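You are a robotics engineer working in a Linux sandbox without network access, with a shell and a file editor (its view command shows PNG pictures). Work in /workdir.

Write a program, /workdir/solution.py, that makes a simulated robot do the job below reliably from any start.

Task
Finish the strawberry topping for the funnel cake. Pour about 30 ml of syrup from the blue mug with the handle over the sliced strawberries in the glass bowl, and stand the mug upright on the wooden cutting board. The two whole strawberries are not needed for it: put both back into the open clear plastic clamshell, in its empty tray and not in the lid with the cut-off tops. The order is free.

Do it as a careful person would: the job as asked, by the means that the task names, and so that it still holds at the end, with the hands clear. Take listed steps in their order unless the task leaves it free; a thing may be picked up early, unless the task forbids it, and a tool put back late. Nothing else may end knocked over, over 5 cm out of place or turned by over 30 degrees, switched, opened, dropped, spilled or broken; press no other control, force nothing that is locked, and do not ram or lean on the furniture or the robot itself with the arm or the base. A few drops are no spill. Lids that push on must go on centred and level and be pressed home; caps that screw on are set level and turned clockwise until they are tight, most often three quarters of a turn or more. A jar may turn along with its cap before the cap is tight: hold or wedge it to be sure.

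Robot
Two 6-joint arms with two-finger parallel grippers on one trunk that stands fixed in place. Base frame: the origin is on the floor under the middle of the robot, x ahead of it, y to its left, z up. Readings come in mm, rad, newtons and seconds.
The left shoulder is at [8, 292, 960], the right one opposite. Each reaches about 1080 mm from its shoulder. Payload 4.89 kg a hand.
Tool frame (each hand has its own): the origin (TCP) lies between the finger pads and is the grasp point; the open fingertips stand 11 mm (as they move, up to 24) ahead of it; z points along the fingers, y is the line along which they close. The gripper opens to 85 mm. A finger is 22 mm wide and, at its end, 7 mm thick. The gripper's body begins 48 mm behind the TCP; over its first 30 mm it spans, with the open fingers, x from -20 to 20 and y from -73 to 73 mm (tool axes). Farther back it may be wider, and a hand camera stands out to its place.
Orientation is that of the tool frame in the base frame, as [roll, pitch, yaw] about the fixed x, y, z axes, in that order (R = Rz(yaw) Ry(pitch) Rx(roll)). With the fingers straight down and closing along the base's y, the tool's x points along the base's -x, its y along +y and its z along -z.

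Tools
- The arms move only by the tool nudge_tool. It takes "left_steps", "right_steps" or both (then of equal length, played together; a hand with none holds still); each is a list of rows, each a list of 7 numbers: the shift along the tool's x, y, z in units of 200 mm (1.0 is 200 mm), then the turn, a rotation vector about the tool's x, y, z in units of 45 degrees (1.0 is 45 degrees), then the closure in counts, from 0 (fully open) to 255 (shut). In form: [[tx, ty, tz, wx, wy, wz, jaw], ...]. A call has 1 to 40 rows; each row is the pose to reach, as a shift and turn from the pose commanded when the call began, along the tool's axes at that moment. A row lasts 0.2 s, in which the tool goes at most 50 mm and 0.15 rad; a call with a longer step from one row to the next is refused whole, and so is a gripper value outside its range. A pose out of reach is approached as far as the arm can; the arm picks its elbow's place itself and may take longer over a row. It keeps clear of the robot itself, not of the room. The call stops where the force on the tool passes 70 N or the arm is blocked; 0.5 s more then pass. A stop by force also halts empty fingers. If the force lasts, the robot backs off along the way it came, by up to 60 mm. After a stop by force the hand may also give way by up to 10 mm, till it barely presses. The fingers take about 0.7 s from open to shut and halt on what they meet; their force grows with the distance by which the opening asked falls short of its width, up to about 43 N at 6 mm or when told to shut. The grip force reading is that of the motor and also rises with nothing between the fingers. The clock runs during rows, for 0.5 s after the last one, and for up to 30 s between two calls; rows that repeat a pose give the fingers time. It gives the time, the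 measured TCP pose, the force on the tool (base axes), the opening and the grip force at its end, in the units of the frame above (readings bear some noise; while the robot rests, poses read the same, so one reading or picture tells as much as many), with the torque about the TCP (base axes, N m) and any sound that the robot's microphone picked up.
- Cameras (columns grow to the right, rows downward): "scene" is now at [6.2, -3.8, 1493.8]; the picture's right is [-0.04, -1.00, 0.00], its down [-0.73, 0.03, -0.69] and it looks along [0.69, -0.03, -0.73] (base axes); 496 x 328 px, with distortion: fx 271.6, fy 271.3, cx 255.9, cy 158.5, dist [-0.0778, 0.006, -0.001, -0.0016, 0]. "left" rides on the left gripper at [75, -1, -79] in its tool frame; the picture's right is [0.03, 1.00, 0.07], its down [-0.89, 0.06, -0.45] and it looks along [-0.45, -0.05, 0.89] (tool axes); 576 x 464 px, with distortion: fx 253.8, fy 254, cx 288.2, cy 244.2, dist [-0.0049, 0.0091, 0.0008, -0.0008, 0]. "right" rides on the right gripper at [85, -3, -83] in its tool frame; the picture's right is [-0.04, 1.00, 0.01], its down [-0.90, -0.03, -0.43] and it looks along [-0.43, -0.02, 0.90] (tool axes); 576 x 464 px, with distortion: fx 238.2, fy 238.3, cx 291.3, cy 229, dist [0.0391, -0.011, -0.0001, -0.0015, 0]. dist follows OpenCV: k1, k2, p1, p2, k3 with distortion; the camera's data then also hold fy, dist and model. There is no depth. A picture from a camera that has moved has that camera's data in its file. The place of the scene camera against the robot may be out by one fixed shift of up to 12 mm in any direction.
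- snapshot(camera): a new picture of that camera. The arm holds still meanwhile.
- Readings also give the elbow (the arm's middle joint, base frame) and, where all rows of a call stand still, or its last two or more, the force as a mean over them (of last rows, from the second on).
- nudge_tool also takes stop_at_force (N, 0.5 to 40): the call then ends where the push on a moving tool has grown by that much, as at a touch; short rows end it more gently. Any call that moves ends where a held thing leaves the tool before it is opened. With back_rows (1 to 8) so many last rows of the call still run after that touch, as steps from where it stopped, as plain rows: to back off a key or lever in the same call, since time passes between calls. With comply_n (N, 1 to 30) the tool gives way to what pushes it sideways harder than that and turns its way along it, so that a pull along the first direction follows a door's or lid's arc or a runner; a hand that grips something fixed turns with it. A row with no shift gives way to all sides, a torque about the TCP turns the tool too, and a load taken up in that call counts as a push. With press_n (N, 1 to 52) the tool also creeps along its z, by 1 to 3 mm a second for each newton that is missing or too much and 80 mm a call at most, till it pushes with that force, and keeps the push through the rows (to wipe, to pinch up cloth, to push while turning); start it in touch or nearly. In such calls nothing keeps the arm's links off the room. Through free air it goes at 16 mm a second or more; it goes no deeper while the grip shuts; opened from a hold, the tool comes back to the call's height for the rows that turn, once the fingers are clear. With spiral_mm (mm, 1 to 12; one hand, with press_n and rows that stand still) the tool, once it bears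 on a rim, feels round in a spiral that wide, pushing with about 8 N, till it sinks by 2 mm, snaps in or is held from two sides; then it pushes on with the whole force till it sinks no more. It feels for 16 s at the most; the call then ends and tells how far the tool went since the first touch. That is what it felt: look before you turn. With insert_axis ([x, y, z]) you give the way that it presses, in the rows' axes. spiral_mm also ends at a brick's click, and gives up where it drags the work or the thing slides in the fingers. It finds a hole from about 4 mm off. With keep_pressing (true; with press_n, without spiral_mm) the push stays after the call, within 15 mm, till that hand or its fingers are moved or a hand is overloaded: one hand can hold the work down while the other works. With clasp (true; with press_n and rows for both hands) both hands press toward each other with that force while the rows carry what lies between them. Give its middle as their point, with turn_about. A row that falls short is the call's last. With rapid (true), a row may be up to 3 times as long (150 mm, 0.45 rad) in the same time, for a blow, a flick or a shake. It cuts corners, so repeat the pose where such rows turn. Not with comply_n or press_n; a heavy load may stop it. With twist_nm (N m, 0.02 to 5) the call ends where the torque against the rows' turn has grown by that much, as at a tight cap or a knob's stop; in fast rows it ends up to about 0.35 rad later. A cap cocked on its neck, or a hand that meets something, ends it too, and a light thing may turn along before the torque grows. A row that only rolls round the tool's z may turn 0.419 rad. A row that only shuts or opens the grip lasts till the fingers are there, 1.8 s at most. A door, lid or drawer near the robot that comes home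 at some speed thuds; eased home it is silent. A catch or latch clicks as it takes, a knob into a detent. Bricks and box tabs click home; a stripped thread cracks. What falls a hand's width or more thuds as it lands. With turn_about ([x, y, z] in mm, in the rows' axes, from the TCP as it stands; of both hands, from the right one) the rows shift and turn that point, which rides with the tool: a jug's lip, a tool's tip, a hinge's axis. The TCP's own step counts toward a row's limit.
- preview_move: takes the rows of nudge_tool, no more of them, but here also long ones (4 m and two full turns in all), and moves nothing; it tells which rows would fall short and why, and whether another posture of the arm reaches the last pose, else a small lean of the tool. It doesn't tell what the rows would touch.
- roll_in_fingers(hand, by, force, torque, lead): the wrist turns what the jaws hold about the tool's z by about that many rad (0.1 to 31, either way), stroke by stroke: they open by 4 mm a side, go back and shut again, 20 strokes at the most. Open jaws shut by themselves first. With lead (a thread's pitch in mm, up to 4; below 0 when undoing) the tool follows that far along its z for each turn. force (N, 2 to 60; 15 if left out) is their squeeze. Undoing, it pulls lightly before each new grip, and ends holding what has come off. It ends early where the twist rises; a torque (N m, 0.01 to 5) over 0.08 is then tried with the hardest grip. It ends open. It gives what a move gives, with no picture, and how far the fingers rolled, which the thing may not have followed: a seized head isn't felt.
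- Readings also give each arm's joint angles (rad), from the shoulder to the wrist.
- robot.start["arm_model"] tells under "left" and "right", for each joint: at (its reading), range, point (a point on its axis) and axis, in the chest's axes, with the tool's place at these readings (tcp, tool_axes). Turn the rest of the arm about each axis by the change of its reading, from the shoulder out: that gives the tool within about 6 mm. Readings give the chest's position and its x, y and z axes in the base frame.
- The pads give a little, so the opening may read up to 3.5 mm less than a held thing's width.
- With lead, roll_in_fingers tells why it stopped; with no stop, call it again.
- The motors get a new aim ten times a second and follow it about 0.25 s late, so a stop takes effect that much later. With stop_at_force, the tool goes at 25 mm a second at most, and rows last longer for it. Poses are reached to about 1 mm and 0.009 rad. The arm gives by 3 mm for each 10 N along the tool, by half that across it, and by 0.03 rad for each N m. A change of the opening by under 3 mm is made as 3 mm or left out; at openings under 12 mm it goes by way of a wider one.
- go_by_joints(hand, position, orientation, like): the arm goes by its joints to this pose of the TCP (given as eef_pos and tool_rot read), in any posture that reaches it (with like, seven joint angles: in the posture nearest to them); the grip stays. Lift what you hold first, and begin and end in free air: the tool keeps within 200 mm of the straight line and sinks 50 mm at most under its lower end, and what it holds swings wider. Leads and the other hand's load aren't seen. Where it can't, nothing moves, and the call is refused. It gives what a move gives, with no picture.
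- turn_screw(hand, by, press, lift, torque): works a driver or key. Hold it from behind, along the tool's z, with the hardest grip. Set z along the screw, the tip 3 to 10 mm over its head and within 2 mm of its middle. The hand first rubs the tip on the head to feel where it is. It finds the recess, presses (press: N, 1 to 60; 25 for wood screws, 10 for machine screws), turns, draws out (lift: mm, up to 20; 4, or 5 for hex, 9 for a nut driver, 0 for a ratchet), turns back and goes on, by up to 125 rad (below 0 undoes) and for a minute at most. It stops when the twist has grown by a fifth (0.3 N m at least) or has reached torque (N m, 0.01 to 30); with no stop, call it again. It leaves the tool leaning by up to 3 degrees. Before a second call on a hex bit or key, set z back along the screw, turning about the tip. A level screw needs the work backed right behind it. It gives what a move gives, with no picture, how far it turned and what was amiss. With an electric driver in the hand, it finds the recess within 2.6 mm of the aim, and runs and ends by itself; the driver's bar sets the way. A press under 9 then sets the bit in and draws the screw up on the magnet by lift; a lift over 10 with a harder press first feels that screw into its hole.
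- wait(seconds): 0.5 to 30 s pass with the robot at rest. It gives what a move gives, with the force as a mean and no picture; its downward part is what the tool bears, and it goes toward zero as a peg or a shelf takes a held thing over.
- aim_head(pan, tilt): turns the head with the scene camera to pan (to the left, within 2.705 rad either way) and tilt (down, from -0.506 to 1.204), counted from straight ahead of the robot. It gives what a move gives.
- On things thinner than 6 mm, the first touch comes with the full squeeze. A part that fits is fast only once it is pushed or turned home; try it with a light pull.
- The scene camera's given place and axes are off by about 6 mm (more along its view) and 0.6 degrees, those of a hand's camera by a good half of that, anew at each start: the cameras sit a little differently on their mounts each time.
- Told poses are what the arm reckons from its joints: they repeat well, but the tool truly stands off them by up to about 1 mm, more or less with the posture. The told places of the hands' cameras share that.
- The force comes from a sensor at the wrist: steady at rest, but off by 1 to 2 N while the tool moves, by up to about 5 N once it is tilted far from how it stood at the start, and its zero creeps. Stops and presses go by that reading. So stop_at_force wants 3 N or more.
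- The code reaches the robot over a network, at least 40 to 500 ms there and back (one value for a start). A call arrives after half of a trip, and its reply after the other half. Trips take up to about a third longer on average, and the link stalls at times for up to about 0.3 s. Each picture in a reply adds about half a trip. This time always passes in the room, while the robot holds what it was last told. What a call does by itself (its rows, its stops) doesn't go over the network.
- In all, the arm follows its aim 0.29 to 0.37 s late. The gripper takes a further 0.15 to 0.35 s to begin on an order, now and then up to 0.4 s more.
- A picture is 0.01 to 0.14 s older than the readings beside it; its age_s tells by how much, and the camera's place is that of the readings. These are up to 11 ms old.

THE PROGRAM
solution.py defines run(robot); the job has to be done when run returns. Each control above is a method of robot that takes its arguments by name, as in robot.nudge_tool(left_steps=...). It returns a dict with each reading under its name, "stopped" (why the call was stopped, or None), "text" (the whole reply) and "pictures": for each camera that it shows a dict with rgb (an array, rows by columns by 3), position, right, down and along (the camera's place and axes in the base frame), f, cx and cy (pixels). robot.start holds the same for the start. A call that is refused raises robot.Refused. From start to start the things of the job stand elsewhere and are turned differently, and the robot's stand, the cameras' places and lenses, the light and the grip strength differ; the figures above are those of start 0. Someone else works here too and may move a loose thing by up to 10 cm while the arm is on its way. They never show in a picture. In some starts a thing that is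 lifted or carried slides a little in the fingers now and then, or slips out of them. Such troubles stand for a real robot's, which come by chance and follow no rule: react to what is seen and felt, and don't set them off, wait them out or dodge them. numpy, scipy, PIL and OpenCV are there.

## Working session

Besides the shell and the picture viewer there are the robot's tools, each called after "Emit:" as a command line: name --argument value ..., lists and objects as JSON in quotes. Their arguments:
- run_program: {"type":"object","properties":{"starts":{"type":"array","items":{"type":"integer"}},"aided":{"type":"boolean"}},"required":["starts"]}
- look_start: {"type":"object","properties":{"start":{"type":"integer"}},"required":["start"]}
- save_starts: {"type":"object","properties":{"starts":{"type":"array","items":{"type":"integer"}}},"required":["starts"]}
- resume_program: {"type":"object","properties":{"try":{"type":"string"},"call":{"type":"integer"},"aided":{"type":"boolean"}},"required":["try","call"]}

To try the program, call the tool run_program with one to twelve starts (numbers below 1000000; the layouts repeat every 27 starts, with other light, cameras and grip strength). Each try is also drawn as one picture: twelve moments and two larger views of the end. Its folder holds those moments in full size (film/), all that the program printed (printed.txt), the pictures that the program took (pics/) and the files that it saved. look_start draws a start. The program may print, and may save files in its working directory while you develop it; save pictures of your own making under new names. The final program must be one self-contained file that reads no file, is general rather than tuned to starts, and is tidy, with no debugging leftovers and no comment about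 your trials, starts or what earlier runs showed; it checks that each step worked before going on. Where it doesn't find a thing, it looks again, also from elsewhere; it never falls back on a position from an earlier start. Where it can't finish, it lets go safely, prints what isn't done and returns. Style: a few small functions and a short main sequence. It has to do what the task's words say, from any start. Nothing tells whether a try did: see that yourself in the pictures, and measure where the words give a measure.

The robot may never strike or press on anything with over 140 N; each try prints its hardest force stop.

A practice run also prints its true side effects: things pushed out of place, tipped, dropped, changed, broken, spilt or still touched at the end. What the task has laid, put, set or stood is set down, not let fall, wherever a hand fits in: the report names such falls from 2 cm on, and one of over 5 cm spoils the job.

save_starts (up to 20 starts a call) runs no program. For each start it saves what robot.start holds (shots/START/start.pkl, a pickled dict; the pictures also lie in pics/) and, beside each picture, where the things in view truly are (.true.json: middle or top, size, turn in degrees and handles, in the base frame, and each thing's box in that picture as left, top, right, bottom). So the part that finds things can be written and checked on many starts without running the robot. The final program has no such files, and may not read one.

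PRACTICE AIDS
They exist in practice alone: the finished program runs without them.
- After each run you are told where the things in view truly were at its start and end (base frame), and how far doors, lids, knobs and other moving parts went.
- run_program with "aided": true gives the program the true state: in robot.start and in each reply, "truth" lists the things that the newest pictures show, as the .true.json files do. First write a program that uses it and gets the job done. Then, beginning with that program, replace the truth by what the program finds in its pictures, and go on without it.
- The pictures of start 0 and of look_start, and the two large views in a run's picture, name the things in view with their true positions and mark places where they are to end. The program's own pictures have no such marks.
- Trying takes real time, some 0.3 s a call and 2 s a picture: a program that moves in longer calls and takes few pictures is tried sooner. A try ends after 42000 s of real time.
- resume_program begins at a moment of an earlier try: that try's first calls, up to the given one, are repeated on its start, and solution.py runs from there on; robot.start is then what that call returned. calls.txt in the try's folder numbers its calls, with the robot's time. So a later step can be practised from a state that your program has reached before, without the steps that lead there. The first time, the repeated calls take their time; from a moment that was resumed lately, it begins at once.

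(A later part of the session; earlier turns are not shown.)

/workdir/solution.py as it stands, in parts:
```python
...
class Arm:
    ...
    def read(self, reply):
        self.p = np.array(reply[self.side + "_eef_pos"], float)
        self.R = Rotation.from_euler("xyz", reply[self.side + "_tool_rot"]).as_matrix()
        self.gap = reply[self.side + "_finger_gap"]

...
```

```bash
cd /workdir && sed -n 520,1100p solution.py
```

```text
            job.board = bare_wood(view, job.counter + BOARD_HEIGHT) or seen
            job.bowl = see_bowl(view, job.board.middle, job.counter)
            return
    raise Trouble("the cutting board is not in sight")


def free_spot(arm, job):
    """A place for the mug on the near side of the board, clear of its edges and of all on it."""
    board = job.board
    room = np.minimum(board.room, apart(board.points, job.bowl) - BOWL_RADIUS - 15)
    if room.max() < MUG_RADIUS + 5:
        raise Trouble("the board has no room for the mug")
    near_side = board.middle - 140 * heading(arm.toward(board.middle))
    merit = np.minimum(room, 78) - 0.15 * apart(board.points, near_side)
    return board.points[np.where(room < MUG_RADIUS + 5, -np.inf, merit).argmax()]


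def feel_counter(arm, spot):
    """The counter's height, from a touch on the board."""
    R = tool_axes(arm.toward(spot, SLANT), 0)
    arm.go(spot + 150 * UP, R)
    arm.go(spot + 45 * UP, R)
    if not arm.lower(spot[2] - 25) or abs(arm.p[2] - FINGERTIPS - spot[2]) > 25:
        raise Trouble("the board was not felt where it was seen")
    counter = arm.p[2] - FINGERTIPS - BOARD_HEIGHT
    arm.go(spot + 150 * UP)
    return counter


def mug_in(view, near):
    """The mug in a view from above, given roughly where the middle of its rim is."""
    pools = sorted(dark_pools(view, near[2]), key=lambda pool: apart(pool, near))
    return next(filter(None, (fit_mug(view, pool, near[2]) for pool in pools[:3])), None)


def see_mug(arm, near):
    """The mug below the camera, and the view that shows it."""
    for _ in range(2):
        view = arm.look()
        mug = mug_in(view, near)
        if mug and apart(mug.top, near) < 20:
            return mug, view
    raise Trouble("the mug is not where it was")


def find_mug(arm, job):
    rim = job.counter + MUG_HEIGHT
    for view in arm.survey(job.counter, job.mug.top if job.mug else (500, -380)):
        for pool in dark_pools(view, rim):
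            eye, R = at_height(pool, rim + 210), tool_axes(arm.toward(pool, SLANT))
            if arm.can_look_from(eye, R):
                mug = mug_in(arm.look_from(eye, R), at_height(pool, rim))
                if mug:
                    return mug
    raise Trouble("no upright mug with syrup is in sight")


def look_around(arm, job):
    """find the board, the bowl and the mug"""
    find_board(arm, job)
    job.counter = feel_counter(arm, free_spot(arm, job))
    job.mug = find_mug(arm, job)


# ---------------------------------------------------------------- pouring

def grip_slant(arm, mug):
    """The slant nearest to that for pouring at which the handle is clear of fingers and lip."""
    slants = np.arange(0.25, 3.0, 0.02)
    handle = np.degrees(wrap(mug.handle - arm.toward(mug.top, slants)))
    slants = slants[(np.abs(handle + 25) < 15) | (np.abs(handle) > 140)]
    return slants[np.abs(slants - SLANT).argmin()]


def look_into_mug(arm, top, toward):
    arm.go(top + 42 * UP - 20 * heading(toward), tool_axes(toward))
    return see_mug(arm, top)[0]


def calibrate_camera(arm, top, slant):
    """Two headings over the mug tell the error in the camera's given place from the mug's place."""
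    arm.camera_error = np.zeros(3)
    first = look_into_mug(arm, top, arm.toward(top, slant + (1.7 if slant < 1.95 else -1.7)))
    first_R = arm.R
    second = look_into_mug(arm, top, arm.toward(top, slant))
    error = np.linalg.solve(np.r_[(arm.R - first_R)[:2], arm.R[2:]], second.top - at_height(first.top, top[2]))
    if np.linalg.norm((arm.R @ error)[:2]) > 10:
        raise Trouble("the mug has been moved")
    arm.camera_error = error


def pick_mug(arm, job):
    """Grips the mug below its rim; returns its rim's middle and its axis as the hand sees them."""
    on_board = inset(job.board, job.mug.top) > 0
    slant = grip_slant(arm, job.mug)
    top = at_height(job.mug.top, job.counter + BOARD_HEIGHT * on_board + MUG_HEIGHT)
    if not on_board:
        calibrate_camera(arm, top, slant)
    top = at_height(look_into_mug(arm, top, arm.toward(top, slant)).top, top[2])
    arm.go(top + 25 * UP, tool_axes(arm.toward(top, slant)), step=5)
    arm.lower(top[2] - MUG_GRIP, force=6, step=4)
    if arm.p[2] > top[2] - MUG_GRIP + 4:
        raise Trouble("a finger met the mug")
    standing, _ = see_mug(arm, top)
    arm.open_to(0)
    if abs(arm.gap - 2 * MUG_RADIUS) > 5:
        raise Trouble("the fingers missed the mug")
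    arm.rest = arm.p, arm.R
    mug, _ = see_mug(arm, top)
    job.syrup = volume((standing.depth + mug.depth) / 2)
    return SimpleNamespace(top=(mug.top - arm.p) @ arm.R, axis=mug.axis @ arm.R)


def check_grip(arm, grip):
    """The held mug: its rim's middle in tool axes, the turn that levels it, and if it sits firm."""
    mug, view = see_mug(arm, arm.p + arm.R @ grip.top)
    top, sag = (mug.top - arm.p) @ arm.R, np.cross(mug.axis @ arm.R, grip.axis)[1]
    return SimpleNamespace(top=top, level=turn([0, sag, 0]),
                           firm=np.linalg.norm(top - grip.top) < 12 and abs(sag) < 0.12,
                           syrup=volume(mug.depth), view=view.without(mug.top, MUG_RADIUS))


def check_bowl(view, job):
    bowl = see_bowl(view, job.bowl, job.counter)
    if apart(bowl, job.bowl) > 25:
        raise Trouble("the bowl has been moved")
    return bowl


def mug_pose(held, top, toward, tip=np.zeros(3)):
    """The hand's pose that puts the middle of the mug's rim at a point."""
    R = turn(tip) @ tool_axes(toward) @ held.level
    return top - R @ held.top, R


def beside_bowl(arm, bowl):
    """Where the mug's foot is held before and after pouring, with the bowl in sight."""
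    return bowl + CLEARANCE * UP - 155 * heading(arm.toward(bowl, SLANT - 0.35))


def carry_to_bowl(arm, job, grip):
    """Carries the mug low, over the board's edge if it still sits firm, and raises it by the bowl."""
    R = tool_axes(arm.toward(job.bowl, SLANT))
    end = beside_bowl(arm, job.bowl) + (MUG_HEIGHT - MUG_GRIP) * UP
    way = np.linspace(arm.p, at_height(end, arm.p[2]), 80)
    edge, inside = (next((p for p in way if inset(job.board, p) > margin), way[-1])
                    for margin in (-MUG_RADIUS - 30, MUG_RADIUS))
    arm.go(arm.p + HOVER * UP, step=5)
    arm.go(edge + HOVER * UP, R, step=20)
    arm.rest = edge, R
    if not check_grip(arm, grip).firm:
        raise Trouble("the mug slid in the fingers")
    low = job.counter + BOARD_HEIGHT + HOVER + MUG_HEIGHT - MUG_GRIP
    for p in (at_height(edge, low), at_height(inside, low), at_height(inside, end[2]), end):
        arm.go(p, R, step=17)


def pour_path(arm, job, held, side, tilts):
    """Poses that bring the lip from beside the bowl to low over it as the mug tilts."""
    toward = arm.toward(job.bowl, SLANT)
    way = heading(toward + side)
    first, last = beside_bowl(arm, job.bowl) + MUG_RADIUS * way, job.bowl - LIP_BACK * way
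    poses = []
    for tilt in tilts:
        tip = np.cross(UP, way) * tilt
        lip = first + (last - first) * min(tilt / (brim_tilt(job.syrup) - 0.15), 1)
        wall = min(MUG_HEIGHT, (BOWL_RADIUS - LIP_BACK) / max(np.sin(tilt), 0.01))
        lip[2] = job.bowl[2] + CLEARANCE + max(wall * np.cos(tilt), 24)
        poses.append(mug_pose(held, lip - turn(tip) @ way * MUG_RADIUS, toward, tip))
    return poses


def pour(arm, job, held):
    """Tips the mug till it holds the amount asked for less than at first, and rights it."""
    ready = brim_tilt(job.syrup) - 0.15
    tilt = brim_tilt(job.full - POUR_ML) + OVERTILT * (1 + job.portions)
    for side in np.radians([58, 70]):
        def path(*tilts):
            return pour_path(arm, job, held, side, tilts)
        if all(arm.reaches(*pose) for pose in path(ready, tilt)):
            break
    else:
        raise Trouble("the bowl is out of reach")
    back = path(*np.arange(tilt, ready, -0.03), *np.linspace(ready, 0, 16))
    try:
        arm.follow(path(*np.linspace(0, ready, 16)))
        check_bowl(arm.look().without(arm.p + arm.R @ held.top, MUG_RADIUS), job)
        job.portions += 1
        arm.follow(path(*np.arange(ready, tilt - 0.02, 0.015)))
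        arm.follow(path(*[tilt] * 14))
    finally:
        arm.play(back[np.argmin([np.linalg.norm(R - arm.R) for _, R in back]):])


def stand_mug(arm, job, held):
    """Stands the mug on its spot, and sees that it is upright and how much it holds."""
    top, toward = job.spot + MUG_HEIGHT * UP, arm.toward(job.bowl, SLANT)
    arm.rest = mug_pose(held, top, toward)
    arm.set_down(85)
    arm.go(top + 42 * UP - 20 * heading(toward), tool_axes(toward))
    job.mug, _ = see_mug(arm, top)
    job.syrup = volume(job.mug.depth)
    if abs(job.mug.top[2] - top[2]) > 8 or job.mug.axis[2] < np.cos(0.1):
        job.spot = None
        raise Trouble("the mug does not stand flat on the board")


def serve_syrup(arm, job):
    """pour the syrup and stand the mug on the board"""
    find_board(arm, job)
    job.mug = find_mug(arm, job)
    if job.spot is None or apart(job.spot, job.mug.top) > 25:
        job.spot = free_spot(arm, job)
    grip = pick_mug(arm, job)
    if not job.portions:
        job.full = job.syrup
    carry_to_bowl(arm, job, grip)
    held = check_grip(arm, grip)
    job.bowl = glass_rim(held.view, check_bowl(held.view, job))
    for _ in range(3):
        if held.firm and job.full - job.syrup < ENOUGH_ML:
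            pour(arm, job, held)
            held = check_grip(arm, grip)
            job.syrup = held.syrup
            check_bowl(held.view, job)
    stand_mug(arm, job, held)
    if job.full - job.syrup < ENOUGH_ML - GAUGE_ML:
        raise Trouble(f"only {job.full - job.syrup:.0f} ml are poured so far")
    print(f"Poured {job.full - job.syrup:.0f} ml; the mug stands on the board.")


# ---------------------------------------------------------------- packing the strawberries

def look_past_berry(arm):
    """The hand's view; a strawberry that it should hold is checked for and blanked out."""
    view = arm.look()
    if not arm.rest:
        return view
    berry = arm.p + 12 * arm.R[:, 2]
    between_pads = view.sample(colours(view)[1], berry + np.outer(np.arange(-15, 16), arm.R[:, 0]))
    if between_pads.mean() < 0.3 and not arm.pinches():
        arm.rest = None
        raise Trouble("the strawberry slipped out")
    return view.without(berry, 30)


def see_tray(arm, near, counter):
    """The clamshell near a point, with the strawberries that lie in its tray."""
    for back, height, slant in ((130, 250, STRAIGHT), (100, 290, 0.5), (170, 220, 0.3)):
        R = tool_axes(arm.toward(near, slant))
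        distance = min(apart(near, arm.base) - back, 970)
        eye = at_height(arm.base + distance * heading(arm.toward(near)), counter + height)
        arm.go(eye - R @ arm.camera, R)
        view = look_past_berry(arm)
        for tops in sorted(heaps(view, counter + 20), key=lambda heap: apart(heap, near))[:1]:
            tray = find_tray(view, tops, counter)
            if tray:
                tray.berries = [patch for patch in fruit(view, counter + 18)
                                if within(patch.middle, tray.middle, tray.axes, TRAY_RIM)]
                tray.count = sum(1 + (patch.width * patch.length > 1900) for patch in tray.berries)
                return tray
    return None


def find_clamshell(arm, job):
    tray = job.tray and see_tray(arm, (job.tray.middle + job.tray.lid) / 2, job.counter)
    if tray:
        return tray
    for view in arm.survey(job.counter, (800, 380)):
        for heap in heaps(view, job.counter + 20):
            if apart(heap, job.bowl) > 150 and abs(heap[1] - arm.base[1]) < 550:
                tray = see_tray(arm, heap, job.counter)
                if tray:
                    return tray
    raise Trouble("the clamshell is not in sight")


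def loose_berries(view, job, near):
    """The strawberries clear of clamshell, bowl and mug, the nearest to a point first."""
    halves = job.tray.middle, job.tray.lid
    loose = [berry for berry in berries(view, job.counter)
             if apart(berry.middle, job.bowl) > 160 and apart(berry.middle, job.mug.top) > 125
             and not any(within(berry.middle, half, job.tray.axes, TRAY_RIM) for half in halves)]
    return sorted(loose, key=lambda berry: apart(berry.middle, near))


def find_berry(arm, job):
    """A strawberry outside the clamshell, and a view from straight above it."""
    for survey in arm.survey(job.counter, (500, 130)):
        for seen in loose_berries(survey, job, survey.eye):
            eye, R = at_height(seen.middle, job.counter + 230), tool_axes(arm.toward(seen.middle, SLANT))
            if arm.can_look_from(eye, R):
                view = arm.look_from(eye, R)
                for berry in loose_berries(view, job, eye)[:1]:
                    if apart(berry.middle, eye) < 40:
                        return berry, view
    raise Trouble("no further strawberry is in sight")


def berry_grips(arm, job, berry, view):
    """Tool axes for taking a strawberry: across its length if the fingers have room, else along it."""
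    red, _, wood = colours(view)
    around = grid(berry.middle, 90, 3.0)
    rims = [half + np.pad(outline(TRAY_RIM), ((0, 0), (0, 1))) @ job.tray.axes.T
            for half in (job.tray.middle, job.tray.lid)]
    taken = (view.sample(red | wood, around) > 0.5) & (apart(around, berry.middle) > 28)
    others = np.vstack([around[taken], *rims, *job.obstacles])

    def cost(slant):
        toward = arm.toward(berry.middle, slant)
        room = np.max(np.abs((others - berry.middle) @ turn(UP * toward))[:, :2] - [11, 37], axis=1).min()
        askew = min(abs(np.sin(toward - berry.along)), abs(np.cos(toward - berry.along)) + 0.5)
        return 2 * abs(slant - SLANT) + 60 * askew - 10 * min(room, 5)

    best = min(STRAIGHT + np.arange(0.0, np.pi, 0.05), key=cost)
    return [tool_axes(arm.toward(berry.middle, slant), lean)
            for slant, lean in ((best, 0.3), (best, 0), (STRAIGHT, 0.5))]


def pinch(arm, berry):
    """Closes on a strawberry, a little farther with each stroke, till the pads just press it."""
    upright = berry.length < np.mean(BERRY_SIZE[1:])
    askew = berry.along - azimuth(arm.R[:, 1])
    sides = BERRY_SIZE[:2] if upright else np.add(BERRY_SIZE[1:], 2 * PINCH)
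    width = np.hypot(sides[0] * np.sin(askew), sides[1] * np.cos(askew))
    for gap in np.arange(width - PINCH, BERRY_SIZE[0] - 3, -PINCH):
        arm.open_to(gap)
        if arm.pinches():
            return
        arm.open_to(gap + STROKE)
    raise Trouble("the fingers missed the strawberry")


def pick_berry(arm, job):
    berry, view = find_berry(arm, job)
    above = at_height(berry.middle, job.counter + 85)
    R = next((R for R in berry_grips(arm, job, berry, view) if arm.reaches(above + 30 * UP, R)), None)
    if R is None:
        raise Trouble("a strawberry is out of reach")
    above -= at_height(12 * R[:, 2], 0)
    arm.go(above + 30 * UP, R)
    arm.open_to(BERRY_OPENING)
    arm.go(above, R, step=10)
    if not any(apart(seen.middle, berry.middle) < 13 for seen in berries(arm.look(), job.counter)):
        raise Trouble("the strawberry is not where it was")
    arm.lower(job.counter + BERRY_GRIP, step=3)
    if arm.p[2] > job.counter + BERRY_GRIP + 5:
        job.obstacles += [berry.middle + side * R[:, 1] for side in (-30, 30)]
        raise Trouble("a finger met something beside the strawberry")
    pinch(arm, berry)
    arm.rest = arm.p, arm.R
    arm.go(arm.p + 12 * UP, step=4)
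    arm.go(above + 30 * UP, R, step=15)
    look_past_berry(arm)


def rim_lift(tray, p, R):
    """How much higher than at this pose the half-open hand clears the tray's rim."""
    corners = np.array([[11, 31, 23], [12, 38, -14], [20, 55, -30], [20, 68, -48], [20, 68, -78], [38, 40, -90]])
    edge = np.concatenate([np.linspace(a, b, 8) for a, b in zip(corners, corners[1:])])
    hand = p + np.concatenate([edge * [x, y, 1] for x in (-1, 1) for y in (-1, 1)]) @ R.T
    outside = hand[~within(hand, tray.middle, tray.axes, TRAY_FLOOR)]
    return np.max(tray.middle[2] + TRAY_DEPTH + 6 - outside[:, 2], initial=0.0)


def way_out(p, R):
    """The two points by which the hand leaves the tray."""
    return p + 25 * UP, p + 25 * UP - 60 * R[:, 2]


def berry_place(arm, tray):
    """The pose for laying a strawberry in the tray, with the hand as steep as its reach allows."""
    spots = [tray.middle + tray.axes @ [x, y, 0] for x in (-12, 0, 12) for y in range(-45, 46, 15)]
    far_end = max((tray.middle + tray.axes[:, 1] * y for y in (-30, 30)), key=lambda end: apart(end, arm.base))
    leans = list(np.radians([10, 20, 30, 35, 40, 45, 50, 55, 60]))
    options = []
    for spot in sorted(spots, key=lambda spot: apart(spot, arm.base)):
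        while leans:
            R = tool_axes(arm.toward(spot, STRAIGHT), leans[0])
            p = at_height(spot - 12 * R[:, 2], spot[2] + BERRY_GRIP + 3)
            if all(arm.reaches(q + 5 * heading(arm.toward(spot)), R) for q in way_out(p, R)):
                lift = rim_lift(tray, p, R)
                crowding = sum(max(0, 65 - apart(spot, berry.middle)) for berry in tray.berries)
                wish = apart(spot, tray.middle if tray.berries else far_end)
                options.append((2 * lift + crowding + 0.3 * wish, p + lift * UP, R))
                break
            leans.pop(0)
    if not options:
        raise Trouble("the tray is out of reach")
    return min(options, key=lambda option: option[0])[1:]


def lay_berry(arm, tray):
    p, R = berry_place(arm, tray)
    above, outside = way_out(p, R)
    arm.go(outside, R, step=25)
    tops = heaps(look_past_berry(arm), tray.middle[2] + 20)
    if any(within(heap, tray.middle, tray.axes, TRAY_RIM + 20) for heap in tops):
        raise Trouble("the clamshell has been moved")
    arm.go(above, R, step=12)
    arm.lower(p[2], force=3.5, step=1.5)
    arm.open_to(arm.gap + 16)
    arm.rest = None
    arm.go(above, R, step=8)
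    arm.go(outside, R, step=15)
    arm.open_to(85)


def pack_berries(arm, job):
    """put both whole strawberries into the clamshell's tray"""
    job.tray = find_clamshell(arm, job)
    while min(job.taken, job.tray.count) < BERRIES:
        before = min(job.tray.count, BERRIES - 1)
        pick_berry(arm, job)
        job.taken += 1
        job.tray = find_clamshell(arm, job)
        lay_berry(arm, job.tray)
        job.tray = find_clamshell(arm, job)
        if job.tray.count <= before:
            raise Trouble("a strawberry did not stay in the tray")
    print("Both strawberries lie in the tray.")


# ---------------------------------------------------------------- the job

def let_go(arm):
    """Sets down what the hand still holds, opens it and lifts it clear."""
    arm.read(arm.robot.wait(seconds=0.5))
    try:
        if arm.rest and arm.gap > 15:
            arm.set_down(arm.gap + 16)
    except (Trouble, arm.robot.Refused):
        arm.lower(arm.p[2] - 150)
    arm.rest = None
    arm.open_to(arm.gap + 14)
    arm.play(arm.line(at_height(arm.p, max(arm.p[2], COUNTER + 180)), step=15))
    arm.open_to(85)


def attempt(step, arm, job, tries=5):
    """Repeats a step till it has worked, takes the arm out of the way and tells whether it has."""
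    done = False
    while tries and not done:
        tries -= 1
        try:
            step(arm, job)
            done = True
        except (Trouble, arm.robot.Refused) as trouble:
            print("Trouble:", trouble)
            let_go(arm)
    arm.park()
    return done


def run(robot):
    left, right = Arm(robot, "left"), Arm(robot, "right")
    job = SimpleNamespace(counter=COUNTER, board=None, bowl=None, mug=None, spot=None, tray=None,
                          full=None, syrup=None, portions=0, taken=0, obstacles=[])
    steps = [(pack_berries, left), (serve_syrup, right)]
    left.park()
    if attempt(look_around, right, job):
        for _ in range(2):
            steps = [(step, arm) for step, arm in steps if not attempt(step, arm, job)]
    for step, _ in steps:
        print("Not done:", step.__doc__)
```

```bash
cd /workdir && python3 - <<'E'
import ast,re
s=open('solution.py').read()
t=ast.parse(s)
names=[n.name for n in ast.walk(t) if isinstance(n,(ast.FunctionDef,ast.ClassDef))]
names+=[x.id for n in t.body if isinstance(n,ast.Assign) for x in n.targets if isinstance(x,ast.Name)]
print('unused',[n for n in names if len(re.findall(r'\b'+n+r'\b',s))<2])
print('long',[i+1 for i,l in enumerate(s.splitlines()) if len(l)>120])
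print(re.findall(r'DBG|truth|open\(|pickle|trial',s))
E
cp solution.py dev/solution_final_v7.py; cp -r src dev/src_v7
```

```text
unused ['run']
long []
[]
```

Emit:
run_program --starts '[17,18,19,20,21,22,23,24,25,26]'

```text
start 17: the program ran to its end; ended at 287 s after 233 calls; force stops 0; side effects: none; picture: runs/033_start17/film.png
truly, at the start (base frame, mm): mug middle [503.0, -121.0, 949.0], turned 25.0 degrees; glass bowl middle [865.0, -35.0, 944.0], turned -85.0 degrees; cutting board top [780.0, -71.0, 919.0], turned -85.0 degrees; strawberry middle [568.0, 56.0, 914.0], turned -85.0 degrees; strawberry clamshell middle [694.0, 396.0, 920.0], turned -64.0 degrees; strawberry middle [505.0, 124.0, 922.0], turned -130.0 degrees; strawberry top middle [716.0, 265.0, 909.0], turned -73.0 degrees; strawberry top middle [738.0, 314.0, 912.0], turned -73.0 degrees; strawberry top middle [737.0, 283.0, 908.0], turned -17.0 degrees; strawberry top middle [735.0, 246.0, 908.0], turned -67.0 degrees; clamshell lid middle [749.0, 282.0, 914.0], turned to 180.0 degrees (shut 0.0, open 180.0); strawberry top middle [760.0, 268.0, 912.0], turned -94.0 degrees
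truly, at the end (base frame, mm): mug middle [791.0, -149.0, 967.0], turned 42.0 degrees; glass bowl middle [865.0, -35.0, 944.0], turned -85.0 degrees; cutting board top [780.0, -71.0, 919.0], turned -85.0 degrees; strawberry middle [651.0, 375.0, 916.0], turned 84.0 degrees; strawberry clamshell middle [694.0, 396.0, 920.0], turned -64.0 degrees; strawberry middle [714.0, 411.0, 917.0], turned -15.0 degrees
truly, parts that move: clamshell lid turns from 0 (shut) to 180 (open) degrees: 180 at the start, 180 to 180 on the way, 180 at the end
Both strawberries lie in the tray.
Poured 32 ml; the mug stands on the board.

start 18: the program ran to its end; ended at 252 s after 239 calls; force stops 0; side effects: none; picture: runs/033_start18/film.png
truly, at the start (base frame, mm): mug middle [614.0, -418.0, 945.0], turned 8.0 degrees; glass bowl middle [808.0, -105.0, 941.0], turned -90.0 degrees; cutting board top [721.0, -135.0, 916.0], turned -90.0 degrees; strawberry middle [518.0, 8.0, 910.0], turned -90.0 degrees; strawberry clamshell middle [875.0, 342.0, 916.0], turned 163.0 degrees; strawberry middle [427.0, 188.0, 919.0], turned 154.0 degrees; strawberry slice middle [773.0, -146.0, 962.0], turned -121.0 degrees; strawberry slice middle [797.0, -139.0, 956.0], turned 11.0 degrees; strawberry slice middle [777.0, -87.0, 953.0], turned 157.0 degrees; strawberry slice middle [817.0, -138.0, 953.0], turned -32.0 degrees; teaspoon middle [663.0, -527.0, 905.0], turned -9.0 degrees; strawberry slice middle [823.0, -115.0, 957.0], turned 127.0 degrees; strawberry slice middle [835.0, -108.0, 968.0], turned -155.0 degrees; strawberry slice middle [834.0, -132.0, 952.0], turned -47.0 degrees; strawberry slice middle [807.0, -78.0, 954.0], turned 110.0 degrees
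truly, at the end (base frame, mm): mug middle [732.0, -223.0, 963.0], turned 37.0 degrees; glass bowl middle [808.0, -105.0, 941.0], turned -90.0 degrees; cutting board top [721.0, -135.0, 916.0], turned -90.0 degrees; strawberry middle [872.0, 349.0, 912.0], turned 83.0 degrees; strawberry clamshell middle [875.0, 342.0, 916.0], turned 163.0 degrees; strawberry middle [914.0, 383.0, 913.0], turned -87.0 degrees
truly, parts that move: top utensil unit drawer slides from 0 (shut) to 475 (open) mm: 0 at the start, 0 to 0 on the way, 0 at the end; clamshell lid turns from 0 (shut) to 180 (open) degrees: 180 at the start, 180 to 180 on the way, 180 at the end; top cutlery unit drawer slides from 0 (shut) to 475 (open) mm: 0 at the start, 0 to 0 on the way, 0 at the end; left island cupboard door turns from 0 (shut) to 108 (open) degrees: 0 at the start, 0 to 0 on the way, 0 at the end; kitchen scale tare button slides from 0 (shut) to 2 (open) mm: -0 at the start, -0 to -0 on the way, -0 at the end; second utensil unit drawer slides from 0 (shut) to 475 (open) mm: 0 at the start, 0 to 0 on the way, 0 at the end
Both strawberries lie in the tray.
Poured 33 ml; the mug stands on the board.

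start 19: the program ran to its end; ended at 244 s after 239 calls; force stops 0; side effects: none; picture: runs/033_start19/film.png
truly, at the start (base frame, mm): mug middle [515.0, -274.0, 950.0], turned 147.0 degrees; glass bowl middle [851.0, -271.0, 945.0], turned -96.0 degrees; cutting board top [761.0, -291.0, 920.0], turned -96.0 degrees; strawberry middle [576.0, -125.0, 915.0], turned -96.0 degrees; strawberry clamshell middle [973.0, 114.0, 921.0], turned -176.0 degrees; strawberry middle [462.0, -126.0, 923.0], turned -176.0 degrees; strawberry slice middle [812.0, -307.0, 966.0], turned -128.0 degrees; strawberry slice middle [810.0, -264.0, 960.0], turned -6.0 degrees
truly, at the end (base frame, mm): mug middle [746.0, -361.0, 968.0], turned 53.0 degrees; glass bowl middle [851.0, -271.0, 945.0], turned -96.0 degrees; cutting board top [761.0, -291.0, 920.0], turned -96.0 degrees; strawberry middle [977.0, 83.0, 917.0], turned 70.0 degrees; strawberry clamshell middle [973.0, 114.0, 921.0], turned -176.0 degrees; strawberry middle [953.0, 159.0, 918.0], turned -20.0 degrees
truly, parts that move: clamshell lid turns from 0 (shut) to 180 (open) degrees: 180 at the start, 180 to 180 on the way, 180 at the end; scraps tub lid turns from 0 (shut) to 108 (open) degrees: -0 at the start, -0 to -0 on the way, -0 at the end; top cutlery unit drawer slides from 0 (shut) to 475 (open) mm: 0 at the start, 0 to 0 on the way, 0 at the end
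Both strawberries lie in the tray.
Poured 33 ml; the mug stands on the board.

start 20: the program ran to its end; ended at 903 s after 750 calls; force stops 0; side effects: spilled 8 ml or g; something was spilt; picture: runs/033_start20/film.png
truly, at the start (base frame, mm): mug middle [511.0, -535.0, 941.0], turned 6.0 degrees; glass bowl middle [843.0, -255.0, 937.0], turned -94.0 degrees; cutting board top [754.0, -278.0, 911.0], turned -94.0 degrees; strawberry middle [563.0, -120.0, 906.0], turned -94.0 degrees; strawberry clamshell middle [796.0, 131.0, 912.0], turned 130.0 degrees; strawberry middle [611.0, -216.0, 914.0], turned -133.0 degrees; strawberry top middle [648.0, 205.0, 906.0], turned 113.0 degrees; strawberry slice middle [805.0, -293.0, 957.0], turned -125.0 degrees; strawberry top middle [686.0, 162.0, 904.0], turned 110.0 degrees; strawberry top middle [669.0, 219.0, 915.0], turned 95.0 degrees; strawberry slice middle [802.0, -249.0, 951.0], turned -4.0 degrees; strawberry slice middle [829.0, -288.0, 952.0], turned 6.0 degrees
truly, at the end (base frame, mm): mug middle [755.0, -359.0, 959.0], turned 34.0 degrees; glass bowl middle [842.0, -253.0, 937.0], turned -94.0 degrees; cutting board top [754.0, -278.0, 911.0], turned -94.0 degrees; strawberry middle [818.0, 158.0, 907.0], turned 71.0 degrees; strawberry clamshell middle [796.0, 131.0, 912.0], turned 130.0 degrees; strawberry middle [611.0, -216.0, 914.0], turned -133.0 degrees
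truly, parts that move: top utensil unit drawer slides from 0 (shut) to 475 (open) mm: 0 at the start, 0 to 0 on the way, 0 at the end; clamshell lid turns from 0 (shut) to 180 (open) degrees: 180 at the start, 180 to 180 on the way, 180 at the end; top cutlery unit drawer slides from 0 (shut) to 475 (open) mm: 0 at the start, 0 to 0 on the way, 0 at the end
Trouble: no further strawberry is in sight
Trouble: no further strawberry is in sight
Trouble: no further strawberry is in sight
Trouble: no further strawberry is in sight
Trouble: no further strawberry is in sight
Poured 31 ml; the mug stands on the board.
Trouble: no further strawberry is in sight
Trouble: no further strawberry is in sight
Trouble: no further strawberry is in sight
Trouble: no further strawberry is in sight
Trouble: no further strawberry is in sight
Not done: put both whole strawberries into the clamshell's tray

start 21: the program ran to its end; ended at 327 s after 296 calls; force stops 0; side effects: none; picture: runs/033_start21/film.png
truly, at the start (base frame, mm): mug middle [557.0, -332.0, 943.0], turned 43.0 degrees; glass bowl middle [845.0, -244.0, 939.0], turned -93.0 degrees; cutting board top [757.0, -268.0, 913.0], turned -93.0 degrees; strawberry middle [564.0, -112.0, 908.0], turned -93.0 degrees; strawberry clamshell middle [1001.0, 152.0, 914.0], turned 100.0 degrees; strawberry middle [664.0, 158.0, 916.0], turned 98.0 degrees; strawberry slice middle [808.0, -282.0, 959.0], turned -125.0 degrees
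truly, at the end (base frame, mm): mug middle [747.0, -345.0, 961.0], turned 44.0 degrees; glass bowl middle [845.0, -243.0, 939.0], turned -93.0 degrees; cutting board top [757.0, -268.0, 913.0], turned -93.0 degrees; strawberry middle [1034.0, 158.0, 910.0], turned 70.0 degrees; strawberry clamshell middle [1001.0, 152.0, 914.0], turned 100.0 degrees; strawberry middle [938.0, 165.0, 909.0], turned -39.0 degrees
truly, parts that move: clamshell lid turns from 0 (shut) to 180 (open) degrees: 179.5 at the start, 179.4 to 179.5 on the way, 179.4 at the end; top cutlery unit drawer slides from 0 (shut) to 475 (open) mm: 0 at the start, 0 to 0 on the way, 0 at the end; scraps tub lid turns from 0 (shut) to 108 (open) degrees: -0 at the start, -0 to -0 on the way, -0 at the end; second cutlery unit drawer slides from 0 (shut) to 475 (open) mm: 0 at the start, 0 to 0 on the way, 0 at the end
Trouble: the strawberry slipped out
Both strawberries lie in the tray.
Poured 33 ml; the mug stands on the board.

start 22: the program ran to its end; ended at 262 s after 226 calls; force stops 0; side effects: none; picture: runs/033_start22/film.png
truly, at the start (base frame, mm): mug middle [537.0, -522.0, 947.0], turned -10.0 degrees; glass bowl middle [882.0, -199.0, 943.0], turned -95.0 degrees; cutting board top [793.0, -220.0, 917.0], turned -95.0 degrees; strawberry middle [605.0, -58.0, 912.0], turned -95.0 degrees; strawberry clamshell middle [785.0, 188.0, 918.0], turned 22.0 degrees; strawberry middle [551.0, -132.0, 920.0], turned -1.0 degrees
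truly, at the end (base frame, mm): mug middle [793.0, -307.0, 965.0], turned 31.0 degrees; glass bowl middle [882.0, -199.0, 943.0], turned -95.0 degrees; cutting board top [793.0, -220.0, 917.0], turned -95.0 degrees; strawberry middle [784.0, 141.0, 917.0], turned 81.0 degrees; strawberry clamshell middle [785.0, 188.0, 918.0], turned 22.0 degrees; strawberry middle [799.0, 213.0, 915.0], turned 143.0 degrees
truly, parts that move: top utensil unit drawer slides from 0 (shut) to 475 (open) mm: 0 at the start, 0 to 0 on the way, 0 at the end; clamshell lid turns from 0 (shut) to 180 (open) degrees: 180 at the start, 180 to 180 on the way, 180 at the end; left island cupboard door turns from 0 (shut) to 108 (open) degrees: 0 at the start, 0 to 0 on the way, 0 at the end; second utensil unit drawer slides from 0 (shut) to 475 (open) mm: 0 at the start, 0 to 0 on the way, 0 at the end
Both strawberries lie in the tray.
Poured 31 ml; the mug stands on the board.

start 23: the program ran to its end; ended at 273 s after 238 calls; force stops 0; side effects: none; picture: runs/033_start23/film.png
truly, at the start (base frame, mm): mug middle [673.0, -370.0, 941.0], turned -41.0 degrees; glass bowl middle [894.0, -39.0, 936.0], turned -84.0 degrees; cutting board top [811.0, -77.0, 911.0], turned -84.0 degrees; strawberry middle [595.0, 44.0, 906.0], turned -84.0 degrees; strawberry clamshell middle [947.0, 308.0, 912.0], turned -174.0 degrees; strawberry middle [442.0, 368.0, 914.0], turned 151.0 degrees
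truly, at the end (base frame, mm): mug middle [822.0, -187.0, 959.0], turned -65.0 degrees; glass bowl middle [895.0, -38.0, 936.0], turned -84.0 degrees; cutting board top [811.0, -77.0, 911.0], turned -84.0 degrees; strawberry middle [943.0, 261.0, 911.0], turned 91.0 degrees; strawberry clamshell middle [947.0, 308.0, 912.0], turned -174.0 degrees; strawberry middle [968.0, 350.0, 909.0], turned -175.0 degrees
truly, parts that move: top utensil unit drawer slides from 0 (shut) to 475 (open) mm: 0 at the start, 0 to 0 on the way, 0 at the end; clamshell lid turns from 0 (shut) to 180 (open) degrees: 180 at the start, 180 to 180 on the way, 180 at the end; top cutlery unit drawer slides from 0 (shut) to 475 (open) mm: 0 at the start, 0 to 0 on the way, 0 at the end; second cutlery unit drawer slides from 0 (shut) to 475 (open) mm: 0 at the start, 0 to 0 on the way, 0 at the end; kitchen scale tare button slides from 0 (shut) to 2 (open) mm: -0 at the start, -0 to -0 on the way, -0 at the end
Both strawberries lie in the tray.
Poured 34 ml; the mug stands on the board.

start 24: the program ran to its end; ended at 791 s after 712 calls; force stops 0; side effects: none; picture: runs/033_start24/film.png
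truly, at the start (base frame, mm): mug middle [419.0, -198.0, 946.0], turned -12.0 degrees; glass bowl middle [690.0, -166.0, 941.0], turned -96.0 degrees; cutting board top [601.0, -186.0, 916.0], turned -96.0 degrees; strawberry middle [416.0, -20.0, 911.0], turned -96.0 degrees; strawberry clamshell middle [996.0, 175.0, 917.0], turned -175.0 degrees; strawberry middle [262.0, 78.0, 919.0], turned 44.0 degrees; strawberry slice middle [651.0, -202.0, 962.0], turned -128.0 degrees; strawberry slice middle [650.0, -159.0, 956.0], turned -6.0 degrees
truly, at the end (base frame, mm): mug middle [587.0, -280.0, 964.0], turned -62.0 degrees; glass bowl middle [690.0, -166.0, 941.0], turned -96.0 degrees; cutting board top [601.0, -186.0, 916.0], turned -96.0 degrees; strawberry middle [1003.0, 149.0, 912.0], turned 73.0 degrees; strawberry clamshell middle [996.0, 175.0, 917.0], turned -175.0 degrees; strawberry middle [262.0, 78.0, 919.0], turned 44.0 degrees; teaspoon middle [611.0, -576.0, 905.0], turned -36.0 degrees; sugar dish middle [709.0, -542.0, 921.0], turned -123.0 degrees; strawberry slice middle [564.0, -211.0, 919.0], turned 94.0 degrees
truly, parts that move: scraps tub handle turns from -138 (shut) to 138 (open) degrees: -138 at the start, -138 to -138 on the way, -138 at the end; clamshell lid turns from 0 (shut) to 180 (open) degrees: 180 at the start, 180 to 180 on the way, 180 at the end; scraps tub lid turns from 0 (shut) to 108 (open) degrees: -0 at the start, -0 to -0 on the way, -0 at the end
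Trouble: no further strawberry is in sight
Trouble: no further strawberry is in sight
Trouble: no further strawberry is in sight
Trouble: no further strawberry is in sight
Trouble: no further strawberry is in sight
Poured 32 ml; the mug stands on the board.
Trouble: no further strawberry is in sight
Trouble: no further strawberry is in sight
Trouble: no further strawberry is in sight
Trouble: no further strawberry is in sight
Trouble: no further strawberry is in sight
Not done: put both whole strawberries into the clamshell's tray

start 25: the program ran to its end; ended at 303 s after 229 calls; force stops 0; side effects: none; picture: runs/033_start25/film.png
truly, at the start (base frame, mm): mug middle [578.0, -218.0, 953.0], turned 85.0 degrees; glass bowl middle [854.0, -171.0, 948.0], turned -90.0 degrees; cutting board top [767.0, -200.0, 923.0], turned -90.0 degrees; strawberry middle [565.0, -56.0, 918.0], turned -90.0 degrees; strawberry clamshell middle [787.0, 262.0, 924.0], turned -66.0 degrees; strawberry middle [497.0, 100.0, 926.0], turned 121.0 degrees; strawberry slice middle [819.0, -211.0, 969.0], turned -121.0 degrees; strawberry slice middle [813.0, -168.0, 963.0], turned 0.0 degrees; strawberry slice middle [842.0, -205.0, 963.0], turned 10.0 degrees
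truly, at the end (base frame, mm): mug middle [761.0, -277.0, 971.0], turned 62.0 degrees; glass bowl middle [854.0, -171.0, 948.0], turned -90.0 degrees; cutting board top [767.0, -200.0, 923.0], turned -90.0 degrees; strawberry middle [781.0, 258.0, 922.0], turned 84.0 degrees; strawberry clamshell middle [787.0, 263.0, 924.0], turned -66.0 degrees; strawberry middle [852.0, 275.0, 919.0], turned 13.0 degrees
truly, parts that move: clamshell lid turns from 0 (shut) to 180 (open) degrees: 180 at the start, 180 to 180 on the way, 180 at the end; top cutlery unit drawer slides from 0 (shut) to 475 (open) mm: 0 at the start, 0 to 0 on the way, 0 at the end
Both strawberries lie in the tray.
Poured 32 ml; the mug stands on the board.

start 26: the program ran to its end; ended at 297 s after 238 calls; force stops 0; side effects: none; picture: runs/033_start26/film.png
truly, at the start (base frame, mm): mug middle [617.0, -464.0, 938.0], turned -179.0 degrees; glass bowl middle [900.0, -106.0, 934.0], turned -89.0 degrees; cutting board top [814.0, -137.0, 908.0], turned -89.0 degrees; strawberry middle [610.0, 4.0, 903.0], turned -89.0 degrees; strawberry clamshell middle [740.0, 273.0, 909.0], turned 132.0 degrees; strawberry middle [458.0, 136.0, 911.0], turned 74.0 degrees; strawberry top middle [629.0, 300.0, 901.0], turned 112.0 degrees; strawberry top middle [589.0, 341.0, 903.0], turned 115.0 degrees; strawberry top middle [610.0, 355.0, 912.0], turned 97.0 degrees; strawberry top middle [637.0, 338.0, 901.0], turned 117.0 degrees; strawberry top middle [675.0, 339.0, 901.0], turned 123.0 degrees; strawberry top middle [641.0, 378.0, 901.0], turned 102.0 degrees; clamshell lid middle [655.0, 367.0, 904.0], turned to 180.0 degrees (shut 0.0, open 180.0); strawberry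 top middle [667.0, 370.0, 897.0], turned 179.0 degrees; strawberry top middle [658.0, 406.0, 897.0], turned 129.0 degrees; strawberry top middle [683.0, 393.0, 898.0], turned 123.0 degrees
truly, at the end (base frame, mm): mug middle [797.0, -237.0, 956.0], turned -138.0 degrees; glass bowl middle [900.0, -105.0, 934.0], turned -89.0 degrees; cutting board top [814.0, -137.0, 908.0], turned -89.0 degrees; strawberry middle [716.0, 252.0, 905.0], turned 72.0 degrees; strawberry clamshell middle [740.0, 273.0, 909.0], turned 132.0 degrees; strawberry middle [778.0, 284.0, 906.0], turned 127.0 degrees
truly, parts that move: clamshell lid turns from 0 (shut) to 180 (open) degrees: 180 at the start, 180 to 180 on the way, 180 at the end; top utensil unit drawer slides from 0 (shut) to 475 (open) mm: 0 at the start, 0 to 0 on the way, 0 at the end; kitchen scale tare button slides from 0 (shut) to 2 (open) mm: -0 at the start, -0 to -0 on the way, -0 at the end; left island cupboard door turns from 0 (shut) to 108 (open) degrees: 0 at the start, 0 to 0 on the way, 0 at the end; top cutlery unit drawer slides from 0 (shut) to 475 (open) mm: 0 at the start, 0 to 0 on the way, 0 at the end; second utensil unit drawer slides from 0 (shut) to 475 (open) mm: 0 at the start, 0 to 0 on the way, 0 at the end
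Both strawberries lie in the tray.
Poured 24 ml; the mug stands on the board.
```

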